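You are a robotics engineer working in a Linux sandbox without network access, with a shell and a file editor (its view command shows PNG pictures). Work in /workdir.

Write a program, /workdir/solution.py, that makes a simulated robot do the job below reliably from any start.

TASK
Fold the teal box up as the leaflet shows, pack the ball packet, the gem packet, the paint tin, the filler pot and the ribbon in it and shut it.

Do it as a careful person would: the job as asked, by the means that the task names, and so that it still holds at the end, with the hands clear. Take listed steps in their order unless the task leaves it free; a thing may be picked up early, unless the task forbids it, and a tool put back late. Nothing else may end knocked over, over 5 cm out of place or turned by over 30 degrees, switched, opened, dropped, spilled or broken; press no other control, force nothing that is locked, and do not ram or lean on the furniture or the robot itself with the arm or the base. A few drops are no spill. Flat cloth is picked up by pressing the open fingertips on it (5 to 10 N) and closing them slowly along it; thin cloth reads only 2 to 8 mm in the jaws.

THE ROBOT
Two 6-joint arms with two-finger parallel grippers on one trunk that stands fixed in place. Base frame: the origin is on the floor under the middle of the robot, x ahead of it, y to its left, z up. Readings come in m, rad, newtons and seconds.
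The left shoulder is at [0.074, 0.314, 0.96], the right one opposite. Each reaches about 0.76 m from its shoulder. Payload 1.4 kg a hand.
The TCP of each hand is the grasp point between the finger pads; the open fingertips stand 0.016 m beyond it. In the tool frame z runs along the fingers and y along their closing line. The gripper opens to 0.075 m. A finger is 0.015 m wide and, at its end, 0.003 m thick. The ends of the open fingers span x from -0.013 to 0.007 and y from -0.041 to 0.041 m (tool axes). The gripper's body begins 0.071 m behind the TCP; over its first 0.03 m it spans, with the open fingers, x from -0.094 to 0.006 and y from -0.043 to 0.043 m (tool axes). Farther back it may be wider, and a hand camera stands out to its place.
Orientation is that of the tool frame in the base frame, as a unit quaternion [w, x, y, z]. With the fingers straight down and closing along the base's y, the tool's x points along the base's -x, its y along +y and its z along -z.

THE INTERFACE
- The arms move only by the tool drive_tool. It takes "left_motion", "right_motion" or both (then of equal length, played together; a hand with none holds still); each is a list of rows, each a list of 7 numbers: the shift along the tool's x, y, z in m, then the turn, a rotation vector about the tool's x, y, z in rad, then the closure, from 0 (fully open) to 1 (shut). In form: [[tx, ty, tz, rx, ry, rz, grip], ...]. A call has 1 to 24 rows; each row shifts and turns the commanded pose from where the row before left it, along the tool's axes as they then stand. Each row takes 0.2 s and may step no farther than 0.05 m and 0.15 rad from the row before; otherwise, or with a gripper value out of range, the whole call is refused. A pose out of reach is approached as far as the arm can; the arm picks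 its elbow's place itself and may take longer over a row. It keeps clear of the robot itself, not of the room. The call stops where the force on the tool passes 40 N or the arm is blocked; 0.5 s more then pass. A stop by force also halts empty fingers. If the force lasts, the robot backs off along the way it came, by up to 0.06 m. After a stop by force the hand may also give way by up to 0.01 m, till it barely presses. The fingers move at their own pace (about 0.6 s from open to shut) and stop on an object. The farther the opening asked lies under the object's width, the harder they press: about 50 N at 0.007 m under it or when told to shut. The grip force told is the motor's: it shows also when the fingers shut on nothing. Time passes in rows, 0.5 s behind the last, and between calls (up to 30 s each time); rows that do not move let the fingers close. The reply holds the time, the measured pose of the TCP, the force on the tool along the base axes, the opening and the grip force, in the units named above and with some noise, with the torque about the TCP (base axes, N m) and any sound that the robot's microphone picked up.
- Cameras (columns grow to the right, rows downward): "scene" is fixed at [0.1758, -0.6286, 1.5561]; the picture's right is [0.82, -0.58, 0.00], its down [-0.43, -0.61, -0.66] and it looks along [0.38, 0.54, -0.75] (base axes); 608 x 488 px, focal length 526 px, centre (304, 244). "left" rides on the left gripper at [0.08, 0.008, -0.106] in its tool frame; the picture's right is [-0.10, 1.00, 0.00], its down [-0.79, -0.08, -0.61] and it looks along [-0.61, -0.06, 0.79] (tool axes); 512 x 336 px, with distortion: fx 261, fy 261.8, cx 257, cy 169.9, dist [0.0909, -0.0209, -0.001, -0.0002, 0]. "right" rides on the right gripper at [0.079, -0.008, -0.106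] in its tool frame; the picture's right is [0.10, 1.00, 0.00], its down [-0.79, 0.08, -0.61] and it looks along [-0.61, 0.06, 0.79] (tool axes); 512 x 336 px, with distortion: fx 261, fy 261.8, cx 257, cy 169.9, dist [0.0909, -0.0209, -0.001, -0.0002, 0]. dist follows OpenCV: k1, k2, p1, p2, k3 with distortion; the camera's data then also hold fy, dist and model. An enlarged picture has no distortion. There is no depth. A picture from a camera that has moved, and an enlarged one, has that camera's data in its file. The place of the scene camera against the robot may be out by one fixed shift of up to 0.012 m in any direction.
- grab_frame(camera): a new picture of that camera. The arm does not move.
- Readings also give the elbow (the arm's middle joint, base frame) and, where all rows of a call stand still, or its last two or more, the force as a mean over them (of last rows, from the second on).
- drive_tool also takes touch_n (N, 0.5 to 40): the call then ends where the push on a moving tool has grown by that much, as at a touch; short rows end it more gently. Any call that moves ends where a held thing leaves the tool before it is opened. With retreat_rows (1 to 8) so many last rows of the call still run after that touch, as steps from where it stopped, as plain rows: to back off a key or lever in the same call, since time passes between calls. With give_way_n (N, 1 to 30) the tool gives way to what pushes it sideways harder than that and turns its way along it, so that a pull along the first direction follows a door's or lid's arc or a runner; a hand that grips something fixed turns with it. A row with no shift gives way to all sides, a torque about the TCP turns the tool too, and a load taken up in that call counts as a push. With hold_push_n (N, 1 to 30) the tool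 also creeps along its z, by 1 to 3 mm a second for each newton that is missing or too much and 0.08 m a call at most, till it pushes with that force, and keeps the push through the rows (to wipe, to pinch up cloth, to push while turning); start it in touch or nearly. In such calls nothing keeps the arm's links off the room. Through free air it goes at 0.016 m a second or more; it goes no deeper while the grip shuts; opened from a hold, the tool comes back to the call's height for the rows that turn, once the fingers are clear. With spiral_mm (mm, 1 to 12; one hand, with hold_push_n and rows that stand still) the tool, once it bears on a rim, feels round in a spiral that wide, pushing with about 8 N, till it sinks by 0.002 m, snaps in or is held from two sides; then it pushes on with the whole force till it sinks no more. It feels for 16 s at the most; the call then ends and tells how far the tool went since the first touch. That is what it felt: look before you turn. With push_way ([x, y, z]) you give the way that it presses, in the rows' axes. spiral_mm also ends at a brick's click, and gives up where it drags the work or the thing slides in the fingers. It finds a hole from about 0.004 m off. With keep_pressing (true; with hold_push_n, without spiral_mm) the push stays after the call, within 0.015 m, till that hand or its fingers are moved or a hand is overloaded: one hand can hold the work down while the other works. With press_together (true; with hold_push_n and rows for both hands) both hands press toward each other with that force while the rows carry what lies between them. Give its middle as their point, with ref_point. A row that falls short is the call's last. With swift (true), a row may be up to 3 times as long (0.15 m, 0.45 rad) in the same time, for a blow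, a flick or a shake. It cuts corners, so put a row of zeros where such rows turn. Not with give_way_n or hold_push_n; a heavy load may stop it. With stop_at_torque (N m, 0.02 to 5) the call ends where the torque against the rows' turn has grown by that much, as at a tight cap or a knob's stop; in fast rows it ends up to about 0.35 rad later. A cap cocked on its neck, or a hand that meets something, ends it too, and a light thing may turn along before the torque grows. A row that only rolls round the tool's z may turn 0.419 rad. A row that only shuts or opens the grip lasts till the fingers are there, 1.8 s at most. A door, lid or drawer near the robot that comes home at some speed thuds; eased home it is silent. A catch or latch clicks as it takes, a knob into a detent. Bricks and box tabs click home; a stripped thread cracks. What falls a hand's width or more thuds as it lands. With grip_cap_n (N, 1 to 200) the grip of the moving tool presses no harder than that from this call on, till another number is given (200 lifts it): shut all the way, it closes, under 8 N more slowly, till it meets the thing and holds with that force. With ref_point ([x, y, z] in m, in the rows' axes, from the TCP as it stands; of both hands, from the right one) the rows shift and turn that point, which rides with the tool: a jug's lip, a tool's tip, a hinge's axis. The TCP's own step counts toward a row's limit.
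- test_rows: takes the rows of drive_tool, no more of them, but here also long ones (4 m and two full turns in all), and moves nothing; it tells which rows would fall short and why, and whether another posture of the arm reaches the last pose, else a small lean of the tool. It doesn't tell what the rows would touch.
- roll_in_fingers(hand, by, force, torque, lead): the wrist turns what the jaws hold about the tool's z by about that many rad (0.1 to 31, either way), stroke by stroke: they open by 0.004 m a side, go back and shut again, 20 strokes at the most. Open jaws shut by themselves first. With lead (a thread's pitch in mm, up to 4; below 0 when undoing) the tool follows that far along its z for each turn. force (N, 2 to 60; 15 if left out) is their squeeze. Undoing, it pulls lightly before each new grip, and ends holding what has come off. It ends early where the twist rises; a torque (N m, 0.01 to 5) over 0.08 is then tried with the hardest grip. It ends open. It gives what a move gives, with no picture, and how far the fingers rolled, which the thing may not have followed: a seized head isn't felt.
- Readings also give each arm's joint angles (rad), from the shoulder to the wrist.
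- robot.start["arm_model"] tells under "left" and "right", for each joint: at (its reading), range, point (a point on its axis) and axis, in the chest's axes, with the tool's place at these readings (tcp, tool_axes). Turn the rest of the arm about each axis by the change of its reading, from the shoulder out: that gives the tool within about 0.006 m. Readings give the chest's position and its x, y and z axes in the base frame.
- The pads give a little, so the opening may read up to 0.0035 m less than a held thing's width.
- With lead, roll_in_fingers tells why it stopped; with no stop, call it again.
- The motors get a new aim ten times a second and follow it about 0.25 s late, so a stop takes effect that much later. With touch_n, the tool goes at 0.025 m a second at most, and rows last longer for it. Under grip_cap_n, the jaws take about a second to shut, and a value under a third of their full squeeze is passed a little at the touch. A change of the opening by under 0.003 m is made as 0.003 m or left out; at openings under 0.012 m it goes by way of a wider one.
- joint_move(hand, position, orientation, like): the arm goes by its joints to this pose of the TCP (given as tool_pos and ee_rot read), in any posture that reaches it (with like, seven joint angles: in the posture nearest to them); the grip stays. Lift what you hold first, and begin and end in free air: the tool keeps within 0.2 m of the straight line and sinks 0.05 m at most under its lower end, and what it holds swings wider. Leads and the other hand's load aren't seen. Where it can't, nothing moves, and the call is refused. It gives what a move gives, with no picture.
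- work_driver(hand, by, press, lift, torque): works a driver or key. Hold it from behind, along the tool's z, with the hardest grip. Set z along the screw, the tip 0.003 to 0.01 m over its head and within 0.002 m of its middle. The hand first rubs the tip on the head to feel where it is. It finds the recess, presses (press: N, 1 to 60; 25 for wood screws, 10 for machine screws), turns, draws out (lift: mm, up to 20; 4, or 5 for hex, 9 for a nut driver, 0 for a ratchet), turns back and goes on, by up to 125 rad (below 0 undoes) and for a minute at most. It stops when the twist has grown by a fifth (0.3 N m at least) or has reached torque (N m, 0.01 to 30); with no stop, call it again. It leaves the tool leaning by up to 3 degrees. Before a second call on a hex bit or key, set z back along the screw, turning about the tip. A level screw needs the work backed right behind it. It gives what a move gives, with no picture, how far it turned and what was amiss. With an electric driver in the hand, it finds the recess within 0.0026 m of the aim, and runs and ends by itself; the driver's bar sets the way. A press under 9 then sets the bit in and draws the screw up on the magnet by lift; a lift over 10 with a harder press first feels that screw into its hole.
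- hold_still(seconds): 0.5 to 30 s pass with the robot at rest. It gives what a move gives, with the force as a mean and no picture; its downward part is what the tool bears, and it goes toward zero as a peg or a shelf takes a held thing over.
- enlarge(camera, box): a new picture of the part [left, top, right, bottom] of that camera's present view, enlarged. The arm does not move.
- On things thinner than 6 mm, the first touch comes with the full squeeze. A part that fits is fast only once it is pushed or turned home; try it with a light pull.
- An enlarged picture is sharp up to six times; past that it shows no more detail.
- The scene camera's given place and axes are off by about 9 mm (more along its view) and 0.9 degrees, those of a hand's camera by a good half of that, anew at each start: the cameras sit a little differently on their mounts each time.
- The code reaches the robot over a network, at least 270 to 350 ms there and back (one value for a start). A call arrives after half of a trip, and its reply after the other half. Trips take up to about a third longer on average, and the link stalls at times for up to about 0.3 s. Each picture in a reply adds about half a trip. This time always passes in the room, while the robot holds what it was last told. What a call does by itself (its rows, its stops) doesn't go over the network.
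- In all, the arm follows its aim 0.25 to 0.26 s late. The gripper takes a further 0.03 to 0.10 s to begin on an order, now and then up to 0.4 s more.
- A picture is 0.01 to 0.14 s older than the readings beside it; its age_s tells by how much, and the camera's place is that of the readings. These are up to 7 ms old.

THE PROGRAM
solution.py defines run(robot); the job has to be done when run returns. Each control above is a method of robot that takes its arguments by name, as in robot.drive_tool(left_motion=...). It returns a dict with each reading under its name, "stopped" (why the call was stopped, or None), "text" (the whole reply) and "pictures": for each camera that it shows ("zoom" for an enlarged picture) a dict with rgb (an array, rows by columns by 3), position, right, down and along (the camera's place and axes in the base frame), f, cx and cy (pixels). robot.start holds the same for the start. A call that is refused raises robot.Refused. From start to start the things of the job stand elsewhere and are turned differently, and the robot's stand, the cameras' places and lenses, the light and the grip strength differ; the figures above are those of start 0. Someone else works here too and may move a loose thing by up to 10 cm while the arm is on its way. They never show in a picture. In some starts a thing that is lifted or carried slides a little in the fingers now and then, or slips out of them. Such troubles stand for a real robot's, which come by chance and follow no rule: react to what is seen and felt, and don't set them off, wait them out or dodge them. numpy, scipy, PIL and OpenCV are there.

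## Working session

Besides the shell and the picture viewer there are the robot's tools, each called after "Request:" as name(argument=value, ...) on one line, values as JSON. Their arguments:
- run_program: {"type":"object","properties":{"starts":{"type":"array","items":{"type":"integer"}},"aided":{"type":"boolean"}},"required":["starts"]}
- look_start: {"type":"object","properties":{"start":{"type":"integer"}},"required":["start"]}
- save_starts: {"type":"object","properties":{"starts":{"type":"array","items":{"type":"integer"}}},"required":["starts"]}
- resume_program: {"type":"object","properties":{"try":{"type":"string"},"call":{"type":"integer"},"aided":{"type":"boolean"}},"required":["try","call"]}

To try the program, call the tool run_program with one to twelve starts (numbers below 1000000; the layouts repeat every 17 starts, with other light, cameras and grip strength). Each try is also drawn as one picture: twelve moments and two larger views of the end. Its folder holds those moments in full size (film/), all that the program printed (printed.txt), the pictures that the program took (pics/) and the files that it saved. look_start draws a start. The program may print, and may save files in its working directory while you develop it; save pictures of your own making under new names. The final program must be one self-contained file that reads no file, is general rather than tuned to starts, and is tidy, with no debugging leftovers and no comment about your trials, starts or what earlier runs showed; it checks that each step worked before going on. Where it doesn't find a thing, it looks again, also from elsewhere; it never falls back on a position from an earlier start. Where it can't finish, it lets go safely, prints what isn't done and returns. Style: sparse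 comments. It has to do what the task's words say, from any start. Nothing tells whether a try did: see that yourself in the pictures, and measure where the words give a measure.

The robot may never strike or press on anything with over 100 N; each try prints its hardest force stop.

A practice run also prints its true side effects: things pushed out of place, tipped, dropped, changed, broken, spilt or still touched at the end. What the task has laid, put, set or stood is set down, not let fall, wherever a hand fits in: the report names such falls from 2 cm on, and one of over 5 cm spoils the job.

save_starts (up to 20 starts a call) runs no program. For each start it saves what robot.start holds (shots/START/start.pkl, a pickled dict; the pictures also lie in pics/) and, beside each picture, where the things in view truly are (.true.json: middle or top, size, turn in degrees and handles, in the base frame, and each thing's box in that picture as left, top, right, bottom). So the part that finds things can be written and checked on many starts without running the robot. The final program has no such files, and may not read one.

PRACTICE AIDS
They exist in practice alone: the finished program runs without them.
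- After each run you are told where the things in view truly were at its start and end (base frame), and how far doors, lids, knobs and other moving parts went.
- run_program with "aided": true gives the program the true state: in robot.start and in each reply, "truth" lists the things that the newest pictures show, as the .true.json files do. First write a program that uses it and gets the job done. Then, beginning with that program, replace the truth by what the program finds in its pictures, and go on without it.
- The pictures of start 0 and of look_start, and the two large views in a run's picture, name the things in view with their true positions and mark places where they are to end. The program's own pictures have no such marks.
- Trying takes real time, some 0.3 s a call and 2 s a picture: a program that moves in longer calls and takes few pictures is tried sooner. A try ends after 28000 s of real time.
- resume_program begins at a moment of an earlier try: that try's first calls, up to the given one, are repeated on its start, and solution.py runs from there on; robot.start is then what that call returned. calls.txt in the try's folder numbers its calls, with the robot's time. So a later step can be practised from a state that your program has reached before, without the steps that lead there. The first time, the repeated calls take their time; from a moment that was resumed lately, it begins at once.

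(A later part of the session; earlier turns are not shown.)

```bash
cd /workdir; ls; wc -l src/*
```

```text
__pycache__
calls.py
dev.py
glib.py
lk.py
mk.py
o.py
o.sh
old
pics
runs
sheet.py
shots
solution.py
src
start0
sub.py
tlib.py
  149 src/a_kin.py
  117 src/b_box.py
  203 src/c_see.py
  242 src/d_arm.py
  165 src/e_watch.py
  199 src/f_fold.py
  223 src/g_build.py
   42 src/i_run.py
 1340 total
```

```bash
cd /workdir; cat src/a_kin.py src/b_box.py src/d_arm.py
```

```text
import itertools
import re

import cv2
import numpy as np
from scipy.optimize import least_squares
from scipy.spatial.transform import Rotation

X, Y, Z = np.eye(3)
RAD = np.pi / 180


def unit(v):
    v = np.asarray(v, float)
    return v / np.linalg.norm(v)


def rot(v):
    return cv2.Rodrigues(np.asarray(v, float))[0]


def rotvec(R):
    return Rotation.from_matrix(R).as_rotvec()


def frame(R=None, p=(0, 0, 0)):
    T = np.eye(4)
    if R is not None:
        T[:3, :3] = R
    T[:3, 3] = p
    return T


def inv(T):
    return frame(T[:3, :3].T, -T[:3, :3].T @ T[:3, 3])


def apply(T, p):
    return np.asarray(p, float) @ T[:3, :3].T + T[:3, 3]


def about(point, v):
    R = rot(v)
    return frame(R, point - R @ point)


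def blend(A, B, s):
    R = A[:3, :3] @ rot(s * rotvec(A[:3, :3].T @ B[:3, :3]))
    return frame(R, (1 - s) * A[:3, 3] + s * B[:3, 3])


def gap(A, B):
    return np.linalg.norm(A[:3, 3] - B[:3, 3]), np.linalg.norm(rotvec(A[:3, :3].T @ B[:3, :3]))


def aim(z, x):
    """Tool axes with the fingers along z and the camera side as near x as may be."""
    z = unit(z)
    x = unit(x - z * (z @ x))
    return np.column_stack([x, np.cross(z, x), z])


def heading(a):
    return np.array([np.cos(a), np.sin(a), 0.0])


def read_pose(reply, hand):
    w, x, y, z = reply[hand + "_ee_rot"]
    return frame(Rotation.from_quat([x, y, z, w]).as_matrix(), reply[hand + "_tool_pos"])


class Chain:
    """The six joints of one arm."""

    USED = [0, 1, 3, 4, 5, 6]
    MASSES = np.array([0, 1.4, 1.0, 0.47, 0.4, 0.7])

    def __init__(self, start, hand):
        model = start["arm_model"][hand]
        chest = np.array(start["chest position"])
        self.at = np.array(model["at"])[self.USED]
        self.range = np.array(model["range"])[self.USED]
        self.point = np.array(model["point"])[self.USED] + chest
        self.axis = np.array([unit(a) for a in np.array(model["axis"])[self.USED]])
        axes = np.array(model["tool_axes"])
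        self.tool = frame(aim(axes[2], axes[0]), np.array(model["tcp"]) + chest)
        p, a = self.point, self.axis
        wrist = p[5] + a[5] * ((p[4] - p[5]) @ a[5])
        self.wrist = apply(inv(self.tool), wrist)
        self.offset = np.linalg.norm((p[1] - p[0])[:2])
        self.links = [np.linalg.norm(v) for v in (p[2] - p[1], p[3] - p[2], wrist - p[3])]
        self.centres = [p[0], (p[1] + p[2]) / 2, (p[2] + p[3]) / 2, (p[3] + wrist) / 2, wrist,
                        apply(self.tool, [-0.04, 0, -0.09])]
        self.sign = np.array([a[0, 2], 1, 1, 1, -a[4] @ np.cross(a[1], unit(p[3] - wrist)),
                              a[5] @ self.tool[:3, 2]]).round()
        self.zero = np.zeros(6)
        self.zero = self.at - self.solve(self.tool)[0]
        self.range[2, 0] = self.zero[2] + 0.25

    def frames(self, q):
        T, out = np.eye(4), []
        for point, axis, turn in zip(self.point, self.axis, q - self.at):
            T = T @ about(point, axis * turn)
            out.append(T)
        return out

    def forward(self, q):
        return self.frames(q)[-1] @ self.tool

    def axes(self, frames):
        return (np.array([apply(T, p) for T, p in zip(frames, self.point)]),
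                np.array([T[:3, :3] @ a for T, a in zip(frames, self.axis)]))

    def torques(self, q, point, force):
        """What the joints have to give for a force at a point of the tool."""
        frames = self.frames(q)
        points, axes = self.axes(frames)
        return (axes * np.cross(apply(frames[-1] @ self.tool, point) - points, force)).sum(1)

    def weights(self, q):
        """What the joints have to give to carry the arm."""
        frames = self.frames(q)
        points, axes = self.axes(frames)
        centres = np.array([apply(T, c) for T, c in zip(frames, self.centres)])
        beyond = np.triu(np.ones((6, 6))) * self.MASSES
        return (axes * np.cross(beyond @ centres - beyond.sum(1)[:, None] * points, 9.81 * Z)).sum(1)

    def solve(self, T):
        """Joint angles, and where the elbow, the knuckle and the wrist then are."""
        wrist = apply(T, self.wrist)
        d = wrist - self.point[0]
        swing = np.arctan2(d[1], d[0])
        radial = heading(swing)
        normal = np.cross(Z, radial)
        z = T[:3, 2]
        u = unit(z - normal * (z @ normal))
        l1, l2, l3 = self.links
        shoulder = np.r_[self.point[0, :2], self.point[1, 2]] + self.offset * radial
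        knuckle = wrist - l3 * u
        r, h = (knuckle - shoulder) @ radial, (knuckle - shoulder)[2]
        c = (r * r + h * h - l1 * l1 - l2 * l2) / (2 * l1 * l2)
        bend = np.arccos(np.clip(c, -1, 1))
        rise = np.arctan2(h, r) + np.arctan2(l2 * np.sin(bend), l1 + l2 * np.cos(bend))
        pitch = rise - bend + np.pi / 2 - np.arctan2(u @ radial, -u[2])
        back = np.cross(normal, u)
        roll = np.arctan2(np.cross(back, T[:3, 0]) @ z, back @ T[:3, 0])
        q = self.zero + self.sign * [swing, -rise, bend, pitch, -np.arcsin(z @ normal), roll]
        elbow = shoulder + l1 * (np.cos(rise) * radial + np.sin(rise) * Z)
        return q, (elbow, knuckle, wrist)


TABLE = 0.740
CARD = 0.0028


def mirrored(points):
    return [(-x, y) for x, y in points[::-1]]


def build_panels():
    """name: (parent, hinge point, hinge axis, outline) in the flat blank; x to the far side, y to the front."""
    def whole(half):
        return half + mirrored(half)

    ear = [(84.8, 83.5), (133, 83.5), (133, 122.5), (123.2, 142.3), (84.8, 142.3)]
    wing = [(76.5, -295), (122.7, -276.2), (122.7, -193.5), (114, -176.3), (104.3, -162), (95.4, -152.1),
            (86, -146.3), (76.5, -145)]
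    table = {
        "base": (None, (0, 0), X, whole([(81.5, -86.5), (81.5, 86.5)])),
        "front": ("base", (0, 86.5), X, whole([(83, 86.5), (83, 139.7)])),
        "top": ("front", (0, 139.7), X, whole([(78.8, 139.7), (78.5, 146.5)])),
        "inner": ("top", (0, 146.5), X, whole([(78.5, 146.5), (75.5, 196.5)])),
        "back": ("base", (0, -86.5), -X, whole([(81.7, -139.7), (81.7, -86.5)])),
        "lid": ("back", (0, -139.7), -X, whole([(78.2, -302.4), (78.2, -139.7)])),
        "flap": ("lid", (0, -302.4), -X, whole([(60.7, -345.3), (72.5, -302.4)])),
    }
    for side, s in SIDES.items():
        flip = list if s > 0 else mirrored
        table[side] = ("base", (81.5 * s, 0), -s * Y, flip([(81.5, -83.5), (134.8, -83.5), (134.8, 83.5), (81.5, 83.5)]))
        table[side + " front ear"] = (side, (0, 83.5), X, flip(ear))
        table[side + " back ear"] = (side, (0, -83.5), -X, flip([(x, -y) for x, y in ear[::-1]]))
        table[side + " wing"] = ("lid", (76.5 * s, 0), -s * Y, flip(wing))
        table[side + " tab"] = ("inner", (0, 196.5), X, flip([(27, 196.5), (63, 196.5), (60, 199.5), (30, 199.5)]))
    return {name: (parent, np.r_[hinge, 0] / 1000, axis, np.array(outline) / 1000)
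            for name, (parent, hinge, axis, outline) in table.items()}


def lineage(name):
    return [name] + lineage(PANELS[name][0]) if name else []


def walls(outline):
    """Outward normals and offsets of a convex outline's edges."""
    d = np.roll(outline, -1, 0) - outline
    normal = np.c_[d[:, 1], -d[:, 0]] / np.linalg.norm(d, axis=1)[:, None]
    return normal, (normal * outline).sum(1)


def beyond(outline, points):
    normal, offset = walls(outline)
    return (points[..., :2] @ normal.T - offset).max(-1)


def build_rim(step=0.005):
    """Each panel as a slab of planes (flagged where they show teal), and points along the edges of its faces."""
    slabs, rows = [], []
    for i, (name, (parent, _, _, outline)) in enumerate(PANELS.items()):
        kin = [PANELS[n][3] for n in NAMES if n == parent or PANELS[n][0] == name]
        planes = [(0, 0, 1, CARD / 2, 1), (0, 0, -1, CARD / 2, 1)]
        for a, b, normal, offset in zip(outline, np.roll(outline, -1, 0), *walls(outline)):
            length = np.linalg.norm(b - a)
            count = max(1, int(length / step))
            points = a + np.outer((np.arange(count) + 0.5) / count, b - a)
            joined = np.min([beyond(k, points + 0.001 * normal) for k in kin], 0) < 0
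            planes.append((*normal, 0, offset, joined.mean() > 0.6))
            rows += [(i, *p, z, *(b - a) / length, 0) for p in points for z in (CARD / 2, -CARD / 2) if length > 0.008]
        slabs.append(np.array(planes, float))
    rows = np.array(rows)
    return slabs, rows[:, 0].astype(int), rows[:, 1:4], rows[:, 4:7]


SIDES = {"near": -1, "far": 1}
PANELS = build_panels()
NAMES = list(PANELS)
CREASES = [n for n in NAMES[1:] if not n.endswith("tab")]
SWINGS = np.array([[crease in lineage(name) for crease in CREASES] for name in NAMES])
SLABS, RIM_PANEL, RIM_AT, RIM_WAY = build_rim()


def lying(x, y, yaw):
    return frame(rot(Z * yaw), [x, y, TABLE + CARD / 2])


class Box:
    """Where the base lies and how far each crease is folded (degrees)."""

    def __init__(self, pose, fold=None):
        self.pose = pose
        self.fold = dict.fromkeys(NAMES[1:], 0.0) | (fold or {})
        self.frames = {"base": pose}
        for name in NAMES[1:]:
            parent, hinge, axis, _ = PANELS[name]
            self.frames[name] = self.frames[parent] @ about(hinge, axis * self.fold[name] * RAD)

    @property
    def spot(self):
        return self.pose[0, 3], self.pose[1, 3], np.arctan2(self.pose[1, 0], self.pose[0, 0])

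    def folded(self, fold):
        return Box(self.pose, self.fold | fold)

    def moved(self, pose):
        return Box(pose, self.fold)

    def hit(self, eye, rays):
        """How far along each ray the card is met, and whether it shows teal there."""
        depth, teal = np.full(len(rays), np.inf), np.zeros(len(rays), bool)
        for name, planes in zip(NAMES, SLABS):
            back = inv(self.frames[name])
            slope = rays @ (planes[:, :3] @ back[:3, :3]).T + 1e-12
            t = (planes[:, 3] - planes[:, :3] @ apply(back, eye)) / slope
            entries = np.where(slope < 0, t, -np.inf)
            enter = entries.max(1)
            met = (enter < np.where(slope > 0, t, np.inf).min(1)) & (enter > 0) & (enter < depth)
            depth[met], teal[met] = enter[met], planes[entries[met].argmax(1), 4] > 0
        return depth, teal


OPENING = 0.075
TIP = np.array([-0.003, 0, 0.016])
NO_FORCE = np.zeros(3)


class Trouble(Exception):
    pass


def tool(z, cam, point, at=TIP):
    """The pose with the fingers along z, the camera towards cam and the tool's point at on this point."""
    R = aim(z, cam)
    return frame(R, point - R @ at)


def raised(pose, height):
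    return frame(None, Z * height) @ pose


def backed(pose, distance):
    return pose @ frame(None, -Z * distance)


class Hand:
    """One arm: what it was told, where it is meant to be, and how its readings differ from the truth."""

    # joint offsets, base shift, camera shift and turn, give of the big and the small joints under weight
    PRIOR = np.r_[0, -0.03, np.zeros(13), 0.1 * RAD, 0.7 * RAD]
    SPREAD = np.r_[0.02, 0.04, 0.04, 0.08, 0.04, 0.03, [0.015] * 3, 0.004, 0.004, 0.007, [0.007] * 3, 0.04 * RAD, 0.3 * RAD]
    SOFTNESS = 1 / np.repeat([80, 10], 3)
    FLEX = np.repeat([0.06, 0.42], 3) * RAD
    # balls that stand for the hand
    BALLS = np.array([(0, 0, 0, 24), (-12, 0, -35, 17), (-50, 0, -50, 17), (-12, 35, -85, 15), (-12, -35, -85, 15),
                      (-75, 35, -85, 15), (-75, -35, -85, 15), (-44, 0, -125, 32), (80, 0, -106, 15)]) / 1000

    def __init__(self, start, name):
        self.name = name
        self.chain = Chain(start, name)
        self.mount = inv(read_pose(start, name)) @ View(start["pictures"][name]).read
        self.errors = self.PRIOR.copy()
        self.width, self.at = OPENING, TIP
        self.note(start)
        self.yield_to_stop()
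        self.adrift = False

    def note(self, reply):
        self.read = read_pose(reply, self.name)
        self.opening = reply[self.name + "_gripper_width"]

    def yield_to_stop(self):
        self.told, self.force, self.trim, self.adrift = self.read, NO_FORCE, np.zeros(6), True
        self.want = self.true(self.chain.solve(self.read)[0])

    def bend(self, q, errors):
        return errors[:6] - np.repeat(errors[15:], 3) * self.chain.weights(q)

    def true(self, q, errors=None):
        errors = self.errors if errors is None else errors
        return frame(None, errors[6:9]) @ self.chain.forward(q + self.bend(q, errors))

    def joints(self, pose):
        """What the motors read when the hand truly has this pose."""
        q = self.chain.solve(frame(None, -self.errors[6:9]) @ pose)[0]
        return q - self.bend(q - self.bend(q, self.errors), self.errors)

    def camera(self, view, errors=None):
        errors = self.errors if errors is None else errors
        q = self.chain.solve(view.read @ inv(self.mount))[0]
        return self.true(q, errors) @ self.mount @ frame(rot(errors[12:15]), errors[9:12])

    def order(self, pose, force=NO_FORCE, at=TIP):
        """The joint angles to command so that the soft arm has this pose and pushes with this force."""
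        q = self.joints(pose)
        if not force.any():
            return q
        lead = self.chain.torques(q, at, force) * (self.SOFTNESS + self.FLEX)
        shift, turn = gap(self.chain.forward(q), self.chain.forward(q + lead))
        return q + lead / max(1, shift / 0.085, turn / 0.28)

    @property
    def pose(self):
        q = self.chain.solve(self.read)[0]
        return self.true(q - self.FLEX * self.chain.torques(q, self.at, self.force))

    def ease(self, pose, force=NO_FORCE, at=TIP):
        """How far this pose keeps from the joints' ends, the trunk's plate and the other arm; below 0 it can't be had."""
        return min(self.room(self.order(pose, f, at)) for f in ((force, NO_FORCE) if force.any() else (force,)))

    def balls(self, pose):
        elbow, knuckle, wrist = self.chain.solve(pose)[1]
        centres = np.vstack([apply(pose, self.BALLS[:, :3]), wrist, knuckle, (elbow + 3 * knuckle) / 4])
        return np.c_[centres, np.r_[self.BALLS[:, 3], 0.05, 0.04, 0.05]]

    def room(self, q):
        balls = self.balls(self.chain.forward(q))
        plate = np.hypot(np.maximum(balls[:, 0] - 0.175, 0), np.maximum(np.abs(balls[:, 2] - 0.858) - 0.038, 0))
        other = (np.linalg.norm(balls[:, None, :3] - self.others[:, :3], axis=2) - self.others[:, 3]).min(1)
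        room = (np.minimum(plate, other) - balls[:, 3]).min()
        return min((q - self.chain.range[:, 0]).min(), (self.chain.range[:, 1] - q).min(), 3 * room)

    def easiest(self, options, poses, enough=0.07):
        """The first option whose poses are all had with ease, else the one that comes nearest to that."""
        best, most = None, -np.inf
        for option in options:
            ease = min(self.ease(*p) if isinstance(p, tuple) else self.ease(p) for p in poses(option))
            if ease > most:
                best, most = option, ease
            if ease > enough:
                break
        return best

    def calibrate(self, sightings, spot, leeway):
        """Fits the errors to views of the box at rest; gives the box's spot and each view's misfit in m."""
        seen = [(view, inv(view.pose) @ fit.box.pose, fit.covariance[:6, :6]) for view, fit in sightings]
        seen = [(view, T, np.linalg.inv(np.linalg.cholesky(4 * C + np.diag(np.repeat([0.0005, 0.002], 3) ** 2))))
                for view, T, C in seen]
        prior, spread = np.r_[self.PRIOR, spot], np.r_[self.SPREAD, leeway, leeway, 5 * leeway]

        def misses(p):
            box = lying(*p[-3:])
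            poses = [self.camera(view, p[:-3]) @ T for view, T, _ in seen]
            return [np.r_[T[:3, 3] - box[:3, 3], rotvec(T[:3, :3] @ box[:3, :3].T)] for T in poses]

        def residuals(p):
            return np.concatenate([W @ miss for miss, (_, _, W) in zip(misses(p), seen)] + [(p - prior) / spread])

        p = least_squares(residuals, np.r_[self.errors, spot], loss="soft_l1", f_scale=2, x_scale=spread, ftol=1e-3).x
        self.errors = p[:-3]
        self.want = self.true(self.chain.solve(self.told)[0])
        return p[-3:], np.linalg.norm(np.array(misses(p))[:, :3], axis=1)


class Rig:
    """Moves the hands by true poses."""

    def __init__(self, robot):
        self.robot = robot
        self.left, self.right = self.hands = [Hand(robot.start, name) for name in ("left", "right")]
        self.clicks = 0
        self.note(robot.start)

    def note(self, reply):
        for hand in self.hands:
            hand.note(reply)
        for hand, other in (self.hands, self.hands[::-1]):
            hand.others = other.balls(other.read)
        self.clicks += sum(line.count("click") for line in reply.get("text", "").split("\n") if line.startswith("heard"))
        return reply

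    def wait(self, seconds):
        self.note(self.robot.hold_still(seconds=seconds))

    def view(self, hand):
        view = View(self.robot.grab_frame(camera=hand.name)["pictures"][hand.name])
        view.pose = hand.camera(view)
        return view

    def play(self, hand, steps, cap=200):
        """Drives through joint angles and openings. A card's edge that slips off a finger is no reason to stop."""
        for _ in range(50):
            rows, reached, told = [], [], hand.told
            for index, (q, width) in enumerate(steps):
                pose = hand.chain.forward(np.clip(q, *(hand.chain.range + [0.005, -0.005]).T))
                shift, turn = gap(told, pose)
                count = int(max(shift / 0.048, turn / 0.145)) + 1
                for way in [blend(told, pose, (i + 1) / count) for i in range(count)]:
                    step, told = inv(told) @ way, way
                    rows.append([*step[:3, 3].tolist(), *rotvec(step[:3, :3]).tolist(),
                                 float(np.clip(1 - width / OPENING, 0, 1))])
                    reached.append((index, way))
            reply = self.note(self.robot.drive_tool(**{hand.name + "_motion": rows[:24]}, grip_cap_n=cap))
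            stop = reply["stopped"] or ("out of reach" in reply["text"] and "the arm can't reach the pose")
            if stop and "left the tool" in stop:
                for each in self.hands:
                    each.told, each.adrift = each.read, True
                for other in self.hands:
                    if other is not hand and other.force.any():
                        self.move(other, other.want, force=other.force, at=other.at)
                steps = steps[reached[int(re.search(r"row (\d+)", stop)[1]) - 1][0]:]
            elif stop:
                for each in self.hands if reply["stopped"] else [hand]:
                    each.yield_to_stop()
                raise Trouble(stop)
            elif len(rows) > 24:
                hand.told, steps = reached[23][1], steps[reached[24][0]:]
            else:
                hand.told = told
                return
        raise Trouble("the arm keeps being stopped")

    def move(self, hand, poses, width=None, force=NO_FORCE, at=TIP, speed=0.15, turn=0.7, settle=0, cap=200):
        """Goes straight from pose to pose; settle is how often the arm's lag is then made up for."""
        poses = poses if isinstance(poses, list) else [poses]
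        widths = width if isinstance(width, list) else [hand.width if width is None else width] * len(poses)
        steps = []
        for pose, hand.width in zip(poses, widths):
            shift, angle = gap(hand.want, pose)
            count = int(max(5 * shift / speed, 5 * angle / turn, np.linalg.norm(force - hand.force) / 4)) + 1
            for s in np.arange(1, count + 1) / count:
                q = hand.order(blend(hand.want, pose, s), (1 - s) * hand.force + s * force, at)
                steps.append((q + hand.trim, hand.width))
            hand.want, hand.force, hand.at = pose, force, at
        self.play(hand, steps, cap)
        for _ in range(settle):
            if np.linalg.norm(apply(hand.pose, at) - apply(hand.want, at)) < 0.001:
                break
            lag = hand.joints(hand.want) - hand.joints(hand.pose)
            hand.trim = np.clip(hand.trim + 0.8 * lag, -0.03, 0.03)
            self.play(hand, [(hand.order(hand.want, force, at) + hand.trim, hand.width)], cap)

    def grip(self, hand, width, cap=200):
        self.move(hand, hand.want, width, hand.force, hand.at, cap=cap)

    def travel(self, hand, pose, width=None, over=0.0):
        """Goes by the joints through free air, with the fingertips at least at the height over on a long way."""
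        way = [hand.want, pose]
        shift, turn = gap(*way)
        if shift > 0.05 or turn > 0.5:
            way[1:1] = [raised(T, max(0, over - apply(T, TIP)[2])) for T in way]
        if hand.adrift:
            self.anchor(hand)
        low, high = (hand.chain.range + [0.01, -0.01]).T
        way = [np.clip(hand.joints(T), low, high) for T in way]
        hand.width = hand.width if width is None else width
        steps = []
        for a, b in zip(way, way[1:]):
            count = int(np.abs(b - a) @ [0.5, 0.5, 0.4, 0.25, 0.2, 0.05] / 0.06 + np.abs(b - a).max() / 0.16) + 1
            steps += [(q, hand.width) for q in np.linspace(a, b, count + 1)[1:]]
        hand.want, hand.force, hand.trim = hand.true(way[-1]), NO_FORCE, np.zeros(6)
        self.play(hand, steps)

    def anchor(self, hand):
        """After a stop the commanded pose is known only roughly; a move by the joints sets it anew."""
        pose = hand.read
        x, y, z, w = Rotation.from_matrix(pose[:3, :3]).as_quat().tolist()
        try:
            self.note(self.robot.joint_move(hand=hand.name, position=pose[:3, 3].tolist(), orientation=[w, x, y, z]))
        except self.robot.Refused:
            return
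        hand.told, hand.adrift = pose, False
```

```bash
cd /workdir; cat src/e_watch.py src/f_fold.py
```

```text
class Ground:
    """Where the table is free, by the votes of several views."""

    CELL = 0.005
    XS, YS = np.arange(0.15, 0.75, CELL), np.arange(-0.7, 0.4, CELL)

    def __init__(self, views):
        points = np.stack(np.broadcast_arrays(self.XS[:, None], self.YS, TABLE), -1)
        red, _, blue = np.moveaxis([view.rgb for view in views], -1, 0)
        warmth = (red - blue).clip(0) / np.sqrt(red + 10)
        flat = (warmth > 0.55 * np.percentile(warmth, 96)) | (np.array([view.teal for view in views]) > 0.15)
        past_fingers = cv2.erode(np.float32(np.sum(flat, 0) > 1), np.ones((7, 7)))
        seen = free = 0
        for view, mask in zip(views, flat):
            uv = view.project(points)
            steep = (view.eye[2] - TABLE) / np.linalg.norm(points - view.eye, axis=-1)
            vote = steep ** 8 * view.holds(uv) * sample(past_fingers, uv)
            seen, free = seen + vote, free + vote * sample(np.float32(mask), uv)
        self.blocked = cv2.medianBlur(np.float32(free < 0.55 * seen), 3)
        off_table = self.blocked[:, (self.YS > -0.45) & (self.YS < -0.08)].mean(1) > 0.25
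        self.edge = self.XS[off_table & (self.XS < 0.42)].max(initial=0.15) + self.CELL / 2
        self.blocked[self.XS < self.edge + 0.015] = 0

    def spot(self, ideal, support, parts):
        """The spot nearest to the ideal one that is support behind the table's edge and has these rectangles free."""
        def cost(spot):
            x, y = self.XS - spot[0], self.YS - spot[1]
            hits = sum(self.blocked[(x > x0) & (x < x1)][:, (y > y0) & (y < y1)].sum() for x0, x1, y0, y1 in parts)
            overhang = max(0, self.edge + support - spot[0])
            return 0.01 * hits + 30 * overhang + np.hypot(2 * (spot[0] - ideal[0]), spot[1] - ideal[1])

        shifts = itertools.product(np.arange(-0.04, 0.061, self.CELL), np.arange(-0.2, 0.001, self.CELL))
        return (*min((np.add(ideal, shift) for shift in shifts), key=cost), 0.0)


class Watch(Rig):
    """Keeps track of the box."""

    PARKS = {"left": (0.29, 0.48, 0.96), "right": (0.29, -0.48, 0.96)}
    # fingertips (x; y from the box's middle; height), the camera's side, and where the fingers point
    STUDIES = {
        "right": [(0.34, -0.02, 0.19, 180, 0.1, 0), (0.40, 0.03, 0.16, 250, 0, 0.2), (0.33, 0.08, 0.15, 215, 0.2, 0.4),
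                  (0.45, 0.04, 0.13, 170, 0.45, 0), (0.40, 0.04, 0.11, 125, 0, -0.1), (0.38, -0.12, 0.17, 95, 0.1, -0.2),
                  (0.32, -0.13, 0.11, 150, -0.2, -0.2), (0.44, -0.18, 0.12, 190, 0.3, -0.3),
                  (0.36, -0.22, 0.12, 230, -0.3, 0), (0.44, -0.16, 0.15, 275, 0.3, 0.1),
                  (0.35, -0.05, 0.11, 265, -0.35, 0.1), (0.32, -0.06, 0.12, 185, 0, 0.5)],
        "left": [(0.40, 0.24, 0.19, 90, 0.1, -0.35), (0.33, 0.16, 0.16, 130, 0.1, -0.1), (0.45, 0.20, 0.13, 60, 0, -0.3),
                 (0.42, 0.12, 0.12, 175, 0.3, -0.5), (0.32, 0.10, 0.13, 200, 0, -0.2), (0.34, 0.02, 0.15, 160, 0.3, -0.4),
                 (0.40, 0.06, 0.12, 100, 0.35, -0.3), (0.36, 0.24, 0.12, 105, -0.25, -0.1), (0.31, 0.17, 0.11, 170, -0.2, 0),
                 (0.44, 0.28, 0.13, 70, -0.1, -0.6)],
    }

    def __init__(self, robot):
        super().__init__(robot)
        self.box = Box(lying(0.43, -0.25, 0))
        self.unsure = {}
        self.ground = self.scene_pose = None

    def scene(self):
        view = View(self.robot.grab_frame(camera="scene")["pictures"]["scene"])
        view.pose = view.read if self.scene_pose is None else self.scene_pose
        return view

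    def clear_height(self):
        corners = [apply(T, np.c_[PANELS[n][3], np.zeros(len(PANELS[n][3]))]) for n, T in self.box.frames.items()]
        return max(TABLE + 0.085, np.vstack(corners)[:, 2].max() + 0.035)

    def go(self, hand, pose, width=None):
        self.travel(hand, pose, width, self.clear_height())

    def park(self, hand):
        self.go(hand, tool(-Z, -X, np.array(self.PARKS[hand.name])), OPENING)

    def levelled(self):
        return self.box.moved(lying(*self.box.spot))

    def look(self, hand):
        """Takes the box's state from this hand's camera, if the picture settles it."""
        fit = find_box(self.levelled(), self.view(hand), self.unsure)
        if not fit.good or not all(fit.shows(crease) for crease in self.unsure):
            return False
        self.box, self.unsure = fit.box, {}
        return True

    def glance(self):
        """Takes the box's rough place from the scene camera."""
        play = LYING * [1, 1, 8, 1, 1, 1]
        fit = find_box(self.levelled(), self.scene(), self.unsure, play, 0.25, 0.8)
        if fit.count > 60 and fit.share > 0.5:
            self.box = self.box.moved(lying(*fit.box.spot))

    def search(self, hand):
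        """Looks at the box from several sides until it is seen."""
        for _ in range(2):
            crease = next(reversed(self.unsure), "base")
            middle = apply(self.box.frames[crease], np.r_[PANELS[crease][3].mean(0), 0])
            middle = np.r_[(2 * middle[:2] + self.box.pose[:2, 3]) / 3, self.clear_height() + 0.04]
            poses = [tool(-Z - 0.15 * side, side, middle + 0.07 * side) for side in map(heading, np.arange(8) * np.pi / 4)]
            poses = [T for T in poses if hand.ease(T) > 0.03 and T[0, 3] < self.box.spot[0] + 0.08]
            for pose in sorted(poses, key=lambda T: gap(T, hand.want)[1]):
                self.go(hand, pose, 0)
                if self.look(hand):
                    return
            self.glance()
        raise Trouble("the box can't be made out")

    def see(self, hand):
        if not self.look(hand):
            self.search(hand)

    def hover(self, hand, pose, width):
        """Goes to a pose that is a function of the box, and makes sure from there that the box is where it was."""
        for _ in range(5):
            aimed = pose()
            self.go(hand, aimed, width)
            if not self.look(hand):
                before = None if self.unsure else self.box.pose
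                self.search(hand)
                if before is not None and gap(before, self.box.pose)[0] < 0.005:
                    self.go(hand, pose(), width)
                    return
            elif gap(aimed, pose())[0] < 0.015:
                return
        raise Trouble("the box doesn't stay in its place")

    def study(self, hand, leeway):
        """Learns the arm's errors from many views of the box; leeway is how well its place is known."""
        views, sightings, spot = [], [], self.box.spot
        for x, y, z, cam, *lean in self.STUDIES[hand.name]:
            pose = tool([*lean, -1], heading(cam * RAD), np.array([x, spot[1] + y, TABLE + z]))
            if hand.ease(pose) < 0.03:
                continue
            self.go(hand, pose, OPENING)
            views.append(self.view(hand))
            fit = find_box(self.box, views[-1], None, LOOSE, reaches=(40, 30, 20, 12, 8, 5, 3, 2, 2))
            if fit.good and fit.count > 90:
                sightings.append((views[-1], fit))
                if len(sightings) in (1, 4):
                    self.box = self.box.moved(lying(*hand.calibrate(sightings, spot, leeway)[0]))
        if len(sightings) < 6:
            raise Trouble("too few views show the box")
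        spot, misses = hand.calibrate(sightings, spot, leeway)
        self.box = self.box.moved(lying(*spot))
        if np.sort(misses)[-2] > 0.008:
            hand.errors = hand.PRIOR.copy()
            hand.yield_to_stop()
            raise Trouble("the views of the box disagree")
        for view in views:
            view.pose = hand.camera(view)
        return views

    def survey(self):
        self.park(self.left)
        self.glance()
        views = self.study(self.right, 0.03)
        for x, y, lean in ((0.37, 0.04, 0), (0.48, 0, 0.25), (0.47, -0.15, 0.2), (0.36, -0.3, -0.2)):
            self.go(self.right, tool([lean, 0, -1], -X, np.array([x, y, TABLE + 0.19])))
            views.append(self.view(self.right))
        self.ground = Ground(views)
        view = self.scene()
        fit = find_box(self.box, view, None, LOOSE * [0.4, 0.4, 0.4, 0.1, 0.1, 0.1])
        if fit.good:
            self.scene_pose = self.box.pose @ inv(fit.box.pose) @ view.pose


class Pinch:
    """Jaws that stand across a crease: one finger beside it, the other at the free panel's edge.

    A flat panel is rolled up a little by its edge, a half-raised one is hoisted into the jaws and turned,
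    and a standing one is pushed over while its edge slides up the pad."""

    def __init__(self, box, crease, along, cam, goal=140):
        _, hinge, self.axis, outline = PANELS[crease]
        self.box, self.cam, self.goal = box, cam, goal * RAD
        self.out = np.cross(Z, self.axis)
        self.hinge = hinge + np.abs(self.axis) * along
        self.length = (outline @ self.out[:2]).max() - hinge @ self.out
        self.start = max(0, box.fold[crease]) * RAD
        self.way = "roll" if self.start < 12 * RAD else "hoist" if self.start < 52 * RAD or goal < 120 else "slide"
        span = self.length * np.cos(self.start) + CARD / 2 * np.sin(self.start)
        self.inset = {"roll": 0.003, "hoist": 0.005, "slide": min(0.044, 0.071 - span)}[self.way]
        self.force = box.pose[:3, :3] @ {"roll": -24 * Z - 3 * self.out, "hoist": -7 * Z, "slide": -21 * Z}[self.way]
        self.upright = -4 * RAD if self.way == "roll" else 0
        self.wide = min(OPENING, self.inset + span + 0.006)
        self.side = -np.sign(np.cross(-Z, cam) @ self.out)

    def at(self, width):
        return TIP + Y * self.side * width / 2

    def pose(self, lean, width, height=0.0, sprung=0.0):
        """sprung is the share of its own slope that the lid still has."""
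        point = self.hinge - self.inset * self.out + Z * CARD / 2
        if point[1] < PANELS["back"][1][1]:
            point = apply(about(PANELS["back"][1], -X * sprung * self.box.fold["back"] * RAD), point)
        point[2] += height + 0.003 * max(0, np.sin(lean))
        return self.box.pose @ tool(np.sin(lean) * self.out - np.cos(lean) * Z, self.cam, point, self.at(width))

    def width(self, angle, lean):
        c, d, rest = CARD / 2, self.inset, angle - lean
        if rest < np.pi / 2:
            return self.length * np.cos(rest) + c * np.sin(rest) + d * np.cos(lean) - c * np.sin(lean)
        return (c + d * np.sin(angle) + c * np.cos(angle)) / np.sin(rest)

    def stroke(self, most):
        """Leans and openings that push a standing panel over."""
        goal = min(self.goal, np.arccos(np.clip((0.004 - self.inset * np.cos(most)) / self.length, -1, 1)) + most)
        angles = np.linspace(self.start, goal, 2 + int((goal - self.start) / (3 * RAD)))
        leans = np.clip((angles - max(self.start, 60 * RAD)) / 2.2, 0, most)
        return [(lean, self.width(angle, lean)) for angle, lean in zip(angles, leans)]

    def hoisted(self, angle):
        """Pose and opening of jaws that have the panel at this angle, its edge stuck to one pad."""
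        depth = min(self.length * np.sin(self.start) - CARD / 2, self.length / 2)
        a = min(angle, np.pi / 2)
        width = (depth * np.cos(a) + CARD) / np.sin(a)
        across = self.length * np.cos(a) + CARD / 2 * np.sin(a) - width / 2
        height = self.length * np.sin(max(self.start, min(a - 8 * RAD, 60 * RAD))) - depth
        point = self.hinge + across * self.out + Z * height
        return self.box.pose @ about(self.hinge, self.axis * (angle - a)) @ tool(-Z, self.cam, point), width

    def key_poses(self, lean):
        last = (self.hoisted((90 + lean) * RAD)[0] if self.way == "hoist"
                else (self.pose(lean * RAD, 0.06), self.force, self.at(0.06)))
        return [self.pose(0, OPENING, 0.08, 1), (self.pose(0, self.wide), self.force, self.at(self.wide)), last]


class Folder(Watch):
    """Folds single panels."""

    def __init__(self, robot):
        super().__init__(robot)
        self.held = None

    def seize(self):
        self.grip(self.right, 0)
        if not 0.0003 < self.right.opening < 0.006:
            raise Trouble("the card isn't in the fingers")

    def let_go(self, width=0.03, back=0.045):
        self.grip(self.right, width)
        self.move(self.right, backed(self.right.want, back))
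        self.held = None

    def turn(self, pose, start, goal, rest):
        """Holds a seized panel bent for a while, and lets it back before letting go."""
        self.move(self.right, [pose(angle) for angle in np.linspace(start, goal, 16)], speed=0.08)
        self.wait(7)
        self.move(self.right, [pose(angle) for angle in np.linspace(goal, rest, 8)], speed=0.08)

    def roll(self, p, most):
        hand, lean = self.right, p.upright
        width = p.width(p.start, lean)
        self.move(hand, [p.pose(lean, width)] * 6, width - 0.008, p.force, p.at(width), cap=8)
        width = hand.opening
        self.move(hand, [p.pose(lean, width)] * 3, width - 0.004, p.force, p.at(width))
        self.move(hand, [p.pose(most / 2, width), p.pose(most, width)], None, p.force, p.at(width), turn=0.35)
        self.wait(6)
        self.release(p, most)

    def push_over(self, p, most):
        stroke = p.stroke(most)
        for part in (stroke[i:i + 12] for i in range(0, len(stroke), 12)):
            self.move(self.right, [p.pose(*way) for way in part], [width - 0.001 for _, width in part], p.force,
                      p.at(part[-1][1]), turn=0.15)
        self.wait(7)
        self.release(p, stroke[-1][0])

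    def release(self, p, lean):
        widths = list(np.linspace(self.right.opening, OPENING, 5))
        self.move(self.right, [p.pose(lean, width) for width in widths], widths, 0.6 * p.force, self.right.at)
        self.move(self.right, [p.pose(lean, OPENING, 0.003), p.pose(0, OPENING, 0.006)])

    def hoist(self, p, most):
        angles = np.arctan(1 / np.linspace(1 / np.tan(p.start), 0.05, 12))
        for part, force in ((angles[angles < 0.7], p.force), (angles[angles >= 0.7], NO_FORCE)):
            if len(part):
                poses, widths = zip(*map(p.hoisted, part))
                self.move(self.right, list(poses), list(widths), force, speed=0.025)
        self.seize()
        self.turn(lambda angle: p.hoisted(angle * RAD)[0], 90, min(p.goal / RAD, 90 + most / RAD), 85)
        self.grip(self.right, 0.04)

    def pinch(self, p):
        hand, lean = self.right, p.upright
        most = hand.easiest(range(45 if p.way == "hoist" else 36, 20, -3), p.key_poses, 0.05) * RAD
        slopes = np.linspace(1, 0, 5) if p.box.fold["back"] > 3 else [0]
        self.move(hand, p.pose(lean, p.wide, 0.058 if p.start > 0.2 else 0.03, slopes[0]), p.wide, settle=1)
        self.move(hand, [p.pose(lean, p.wide, 0.004, s) for s in slopes], speed=0.08, settle=2)
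        self.move(hand, p.pose(lean, p.wide, -0.004), speed=0.03)
        self.move(hand, p.pose(lean, p.wide), force=p.force, at=p.at(p.wide))
        {"roll": self.roll, "hoist": self.hoist, "slide": self.push_over}[p.way](p, most)
        shifts = [p.pose(0, 0, 0, s)[:3, 3] - p.pose(0, 0)[:3, 3] for s in slopes[::-1]]
        self.move(hand, [frame(None, shift) @ hand.want for shift in shifts], speed=0.08)
        self.move(hand, [raised(hand.want, 0.03), p.pose(0, OPENING, 0.08, 1)], [hand.width, OPENING])

    def crease(self, name, site, least):
        """Bends a crease until it stays at the least angle; card springs back, so it is bent far beyond."""
        def plan():
            return Pinch(self.box, name, *site)

        for _ in range(12):
            self.hover(self.right, lambda: plan().pose(0, OPENING, 0.08, 1), OPENING)
            angle = self.box.fold[name]
            if angle >= least:
                return
            self.unsure = ({"back": (0, 36)} if "back" in lineage(name) else {}) | {name: (max(-4, angle - 15), 110)}
            self.pinch(plan())
        raise Trouble(f"the {name} panel doesn't stay up")

    def side_site(self, sides):
        options = [(side, (along, cam)) for along in (0, -0.04) for side in sides for cam in (-Y, Y)]
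        return self.right.easiest(options, lambda o: Pinch(self.box, o[0], *o[1]).key_poses(33), 0.15)

    def side_grip(self, side, along, tilt, cam, angle=None):
        """The pose in the box's frame of a hand that holds a side wall by its faces."""
        s = SIDES[side]
        grip = tool([-s * np.cos(tilt * RAD), np.sin(tilt * RAD), 0], cam, np.array([s * 0.1095, along, 0]))
        return Box(np.eye(4), {side: self.box.fold[side] if angle is None else angle}).frames[side] @ grip

    def take_side(self, grips, *poses):
        """Seizes a side wall in the easiest of these ways, given the poses that the box is to have."""
        def key_poses(how):
            grip = self.side_grip(*how, 89)
            return [backed(self.box.pose @ grip, 0.05)] + [T @ grip for T in (self.box.pose, *poses)]

        side, *how = self.right.easiest(list(itertools.product(*grips)), key_poses, 0.1)
        self.hover(self.right, lambda: backed(self.box.pose @ self.side_grip(side, *how), 0.05), 0.036)
        self.move(self.right, self.box.pose @ self.side_grip(side, *how), settle=1)
        self.seize()
        self.held = self.side_grip(side, *how, 89)
        self.unsure = {side: (55, 100)}
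        self.carry(np.eye(4))

    def carry(self, *tilts, speed=0.06):
        """Moves the box in the right hand through these poses, given in the frame in which it lies."""
        self.move(self.right, [self.box.pose @ T @ self.held for T in tilts], speed=speed, turn=5 * speed, settle=1)

    def slide(self, spot):
        self.box = self.box.moved(lying(*spot))
        self.carry(np.eye(4))

    def lies_at(self, spot):
        shift, turn = gap(self.box.pose, lying(*spot))
        return shift < 0.012 and turn < 4 * RAD

    def bring(self, spot, sides=tuple(SIDES)):
        """Slides the box to a spot by a side wall that stands."""
        for _ in range(4):
            if self.lies_at(spot):
                return
            self.take_side([sides, (0, -0.04), (0, 20), (-Y, Y)], lying(*spot), raised(lying(*spot), 0.05))
            self.slide(spot)
            self.let_go()
            self.see(self.right)
        raise Trouble("the box can't be brought to a free spot")

    def flat_spot(self, support=0.045):
        return self.ground.spot((0.40, -0.17), support, [(-0.14, 0.147, -0.15, 0.15), (-0.09, 0.09, 0.15, 0.22),
                                                         (-0.04, 0.02, 0.22, 0.26), (-0.13, 0.135, -0.35, -0.15)])

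    def tray_spot(self, support=0.06):
        return self.ground.spot((0.39, -0.03), support, [(-0.095, 0.105, -0.15, 0.15), (-0.13, 0.135, -0.35, -0.15)])
```

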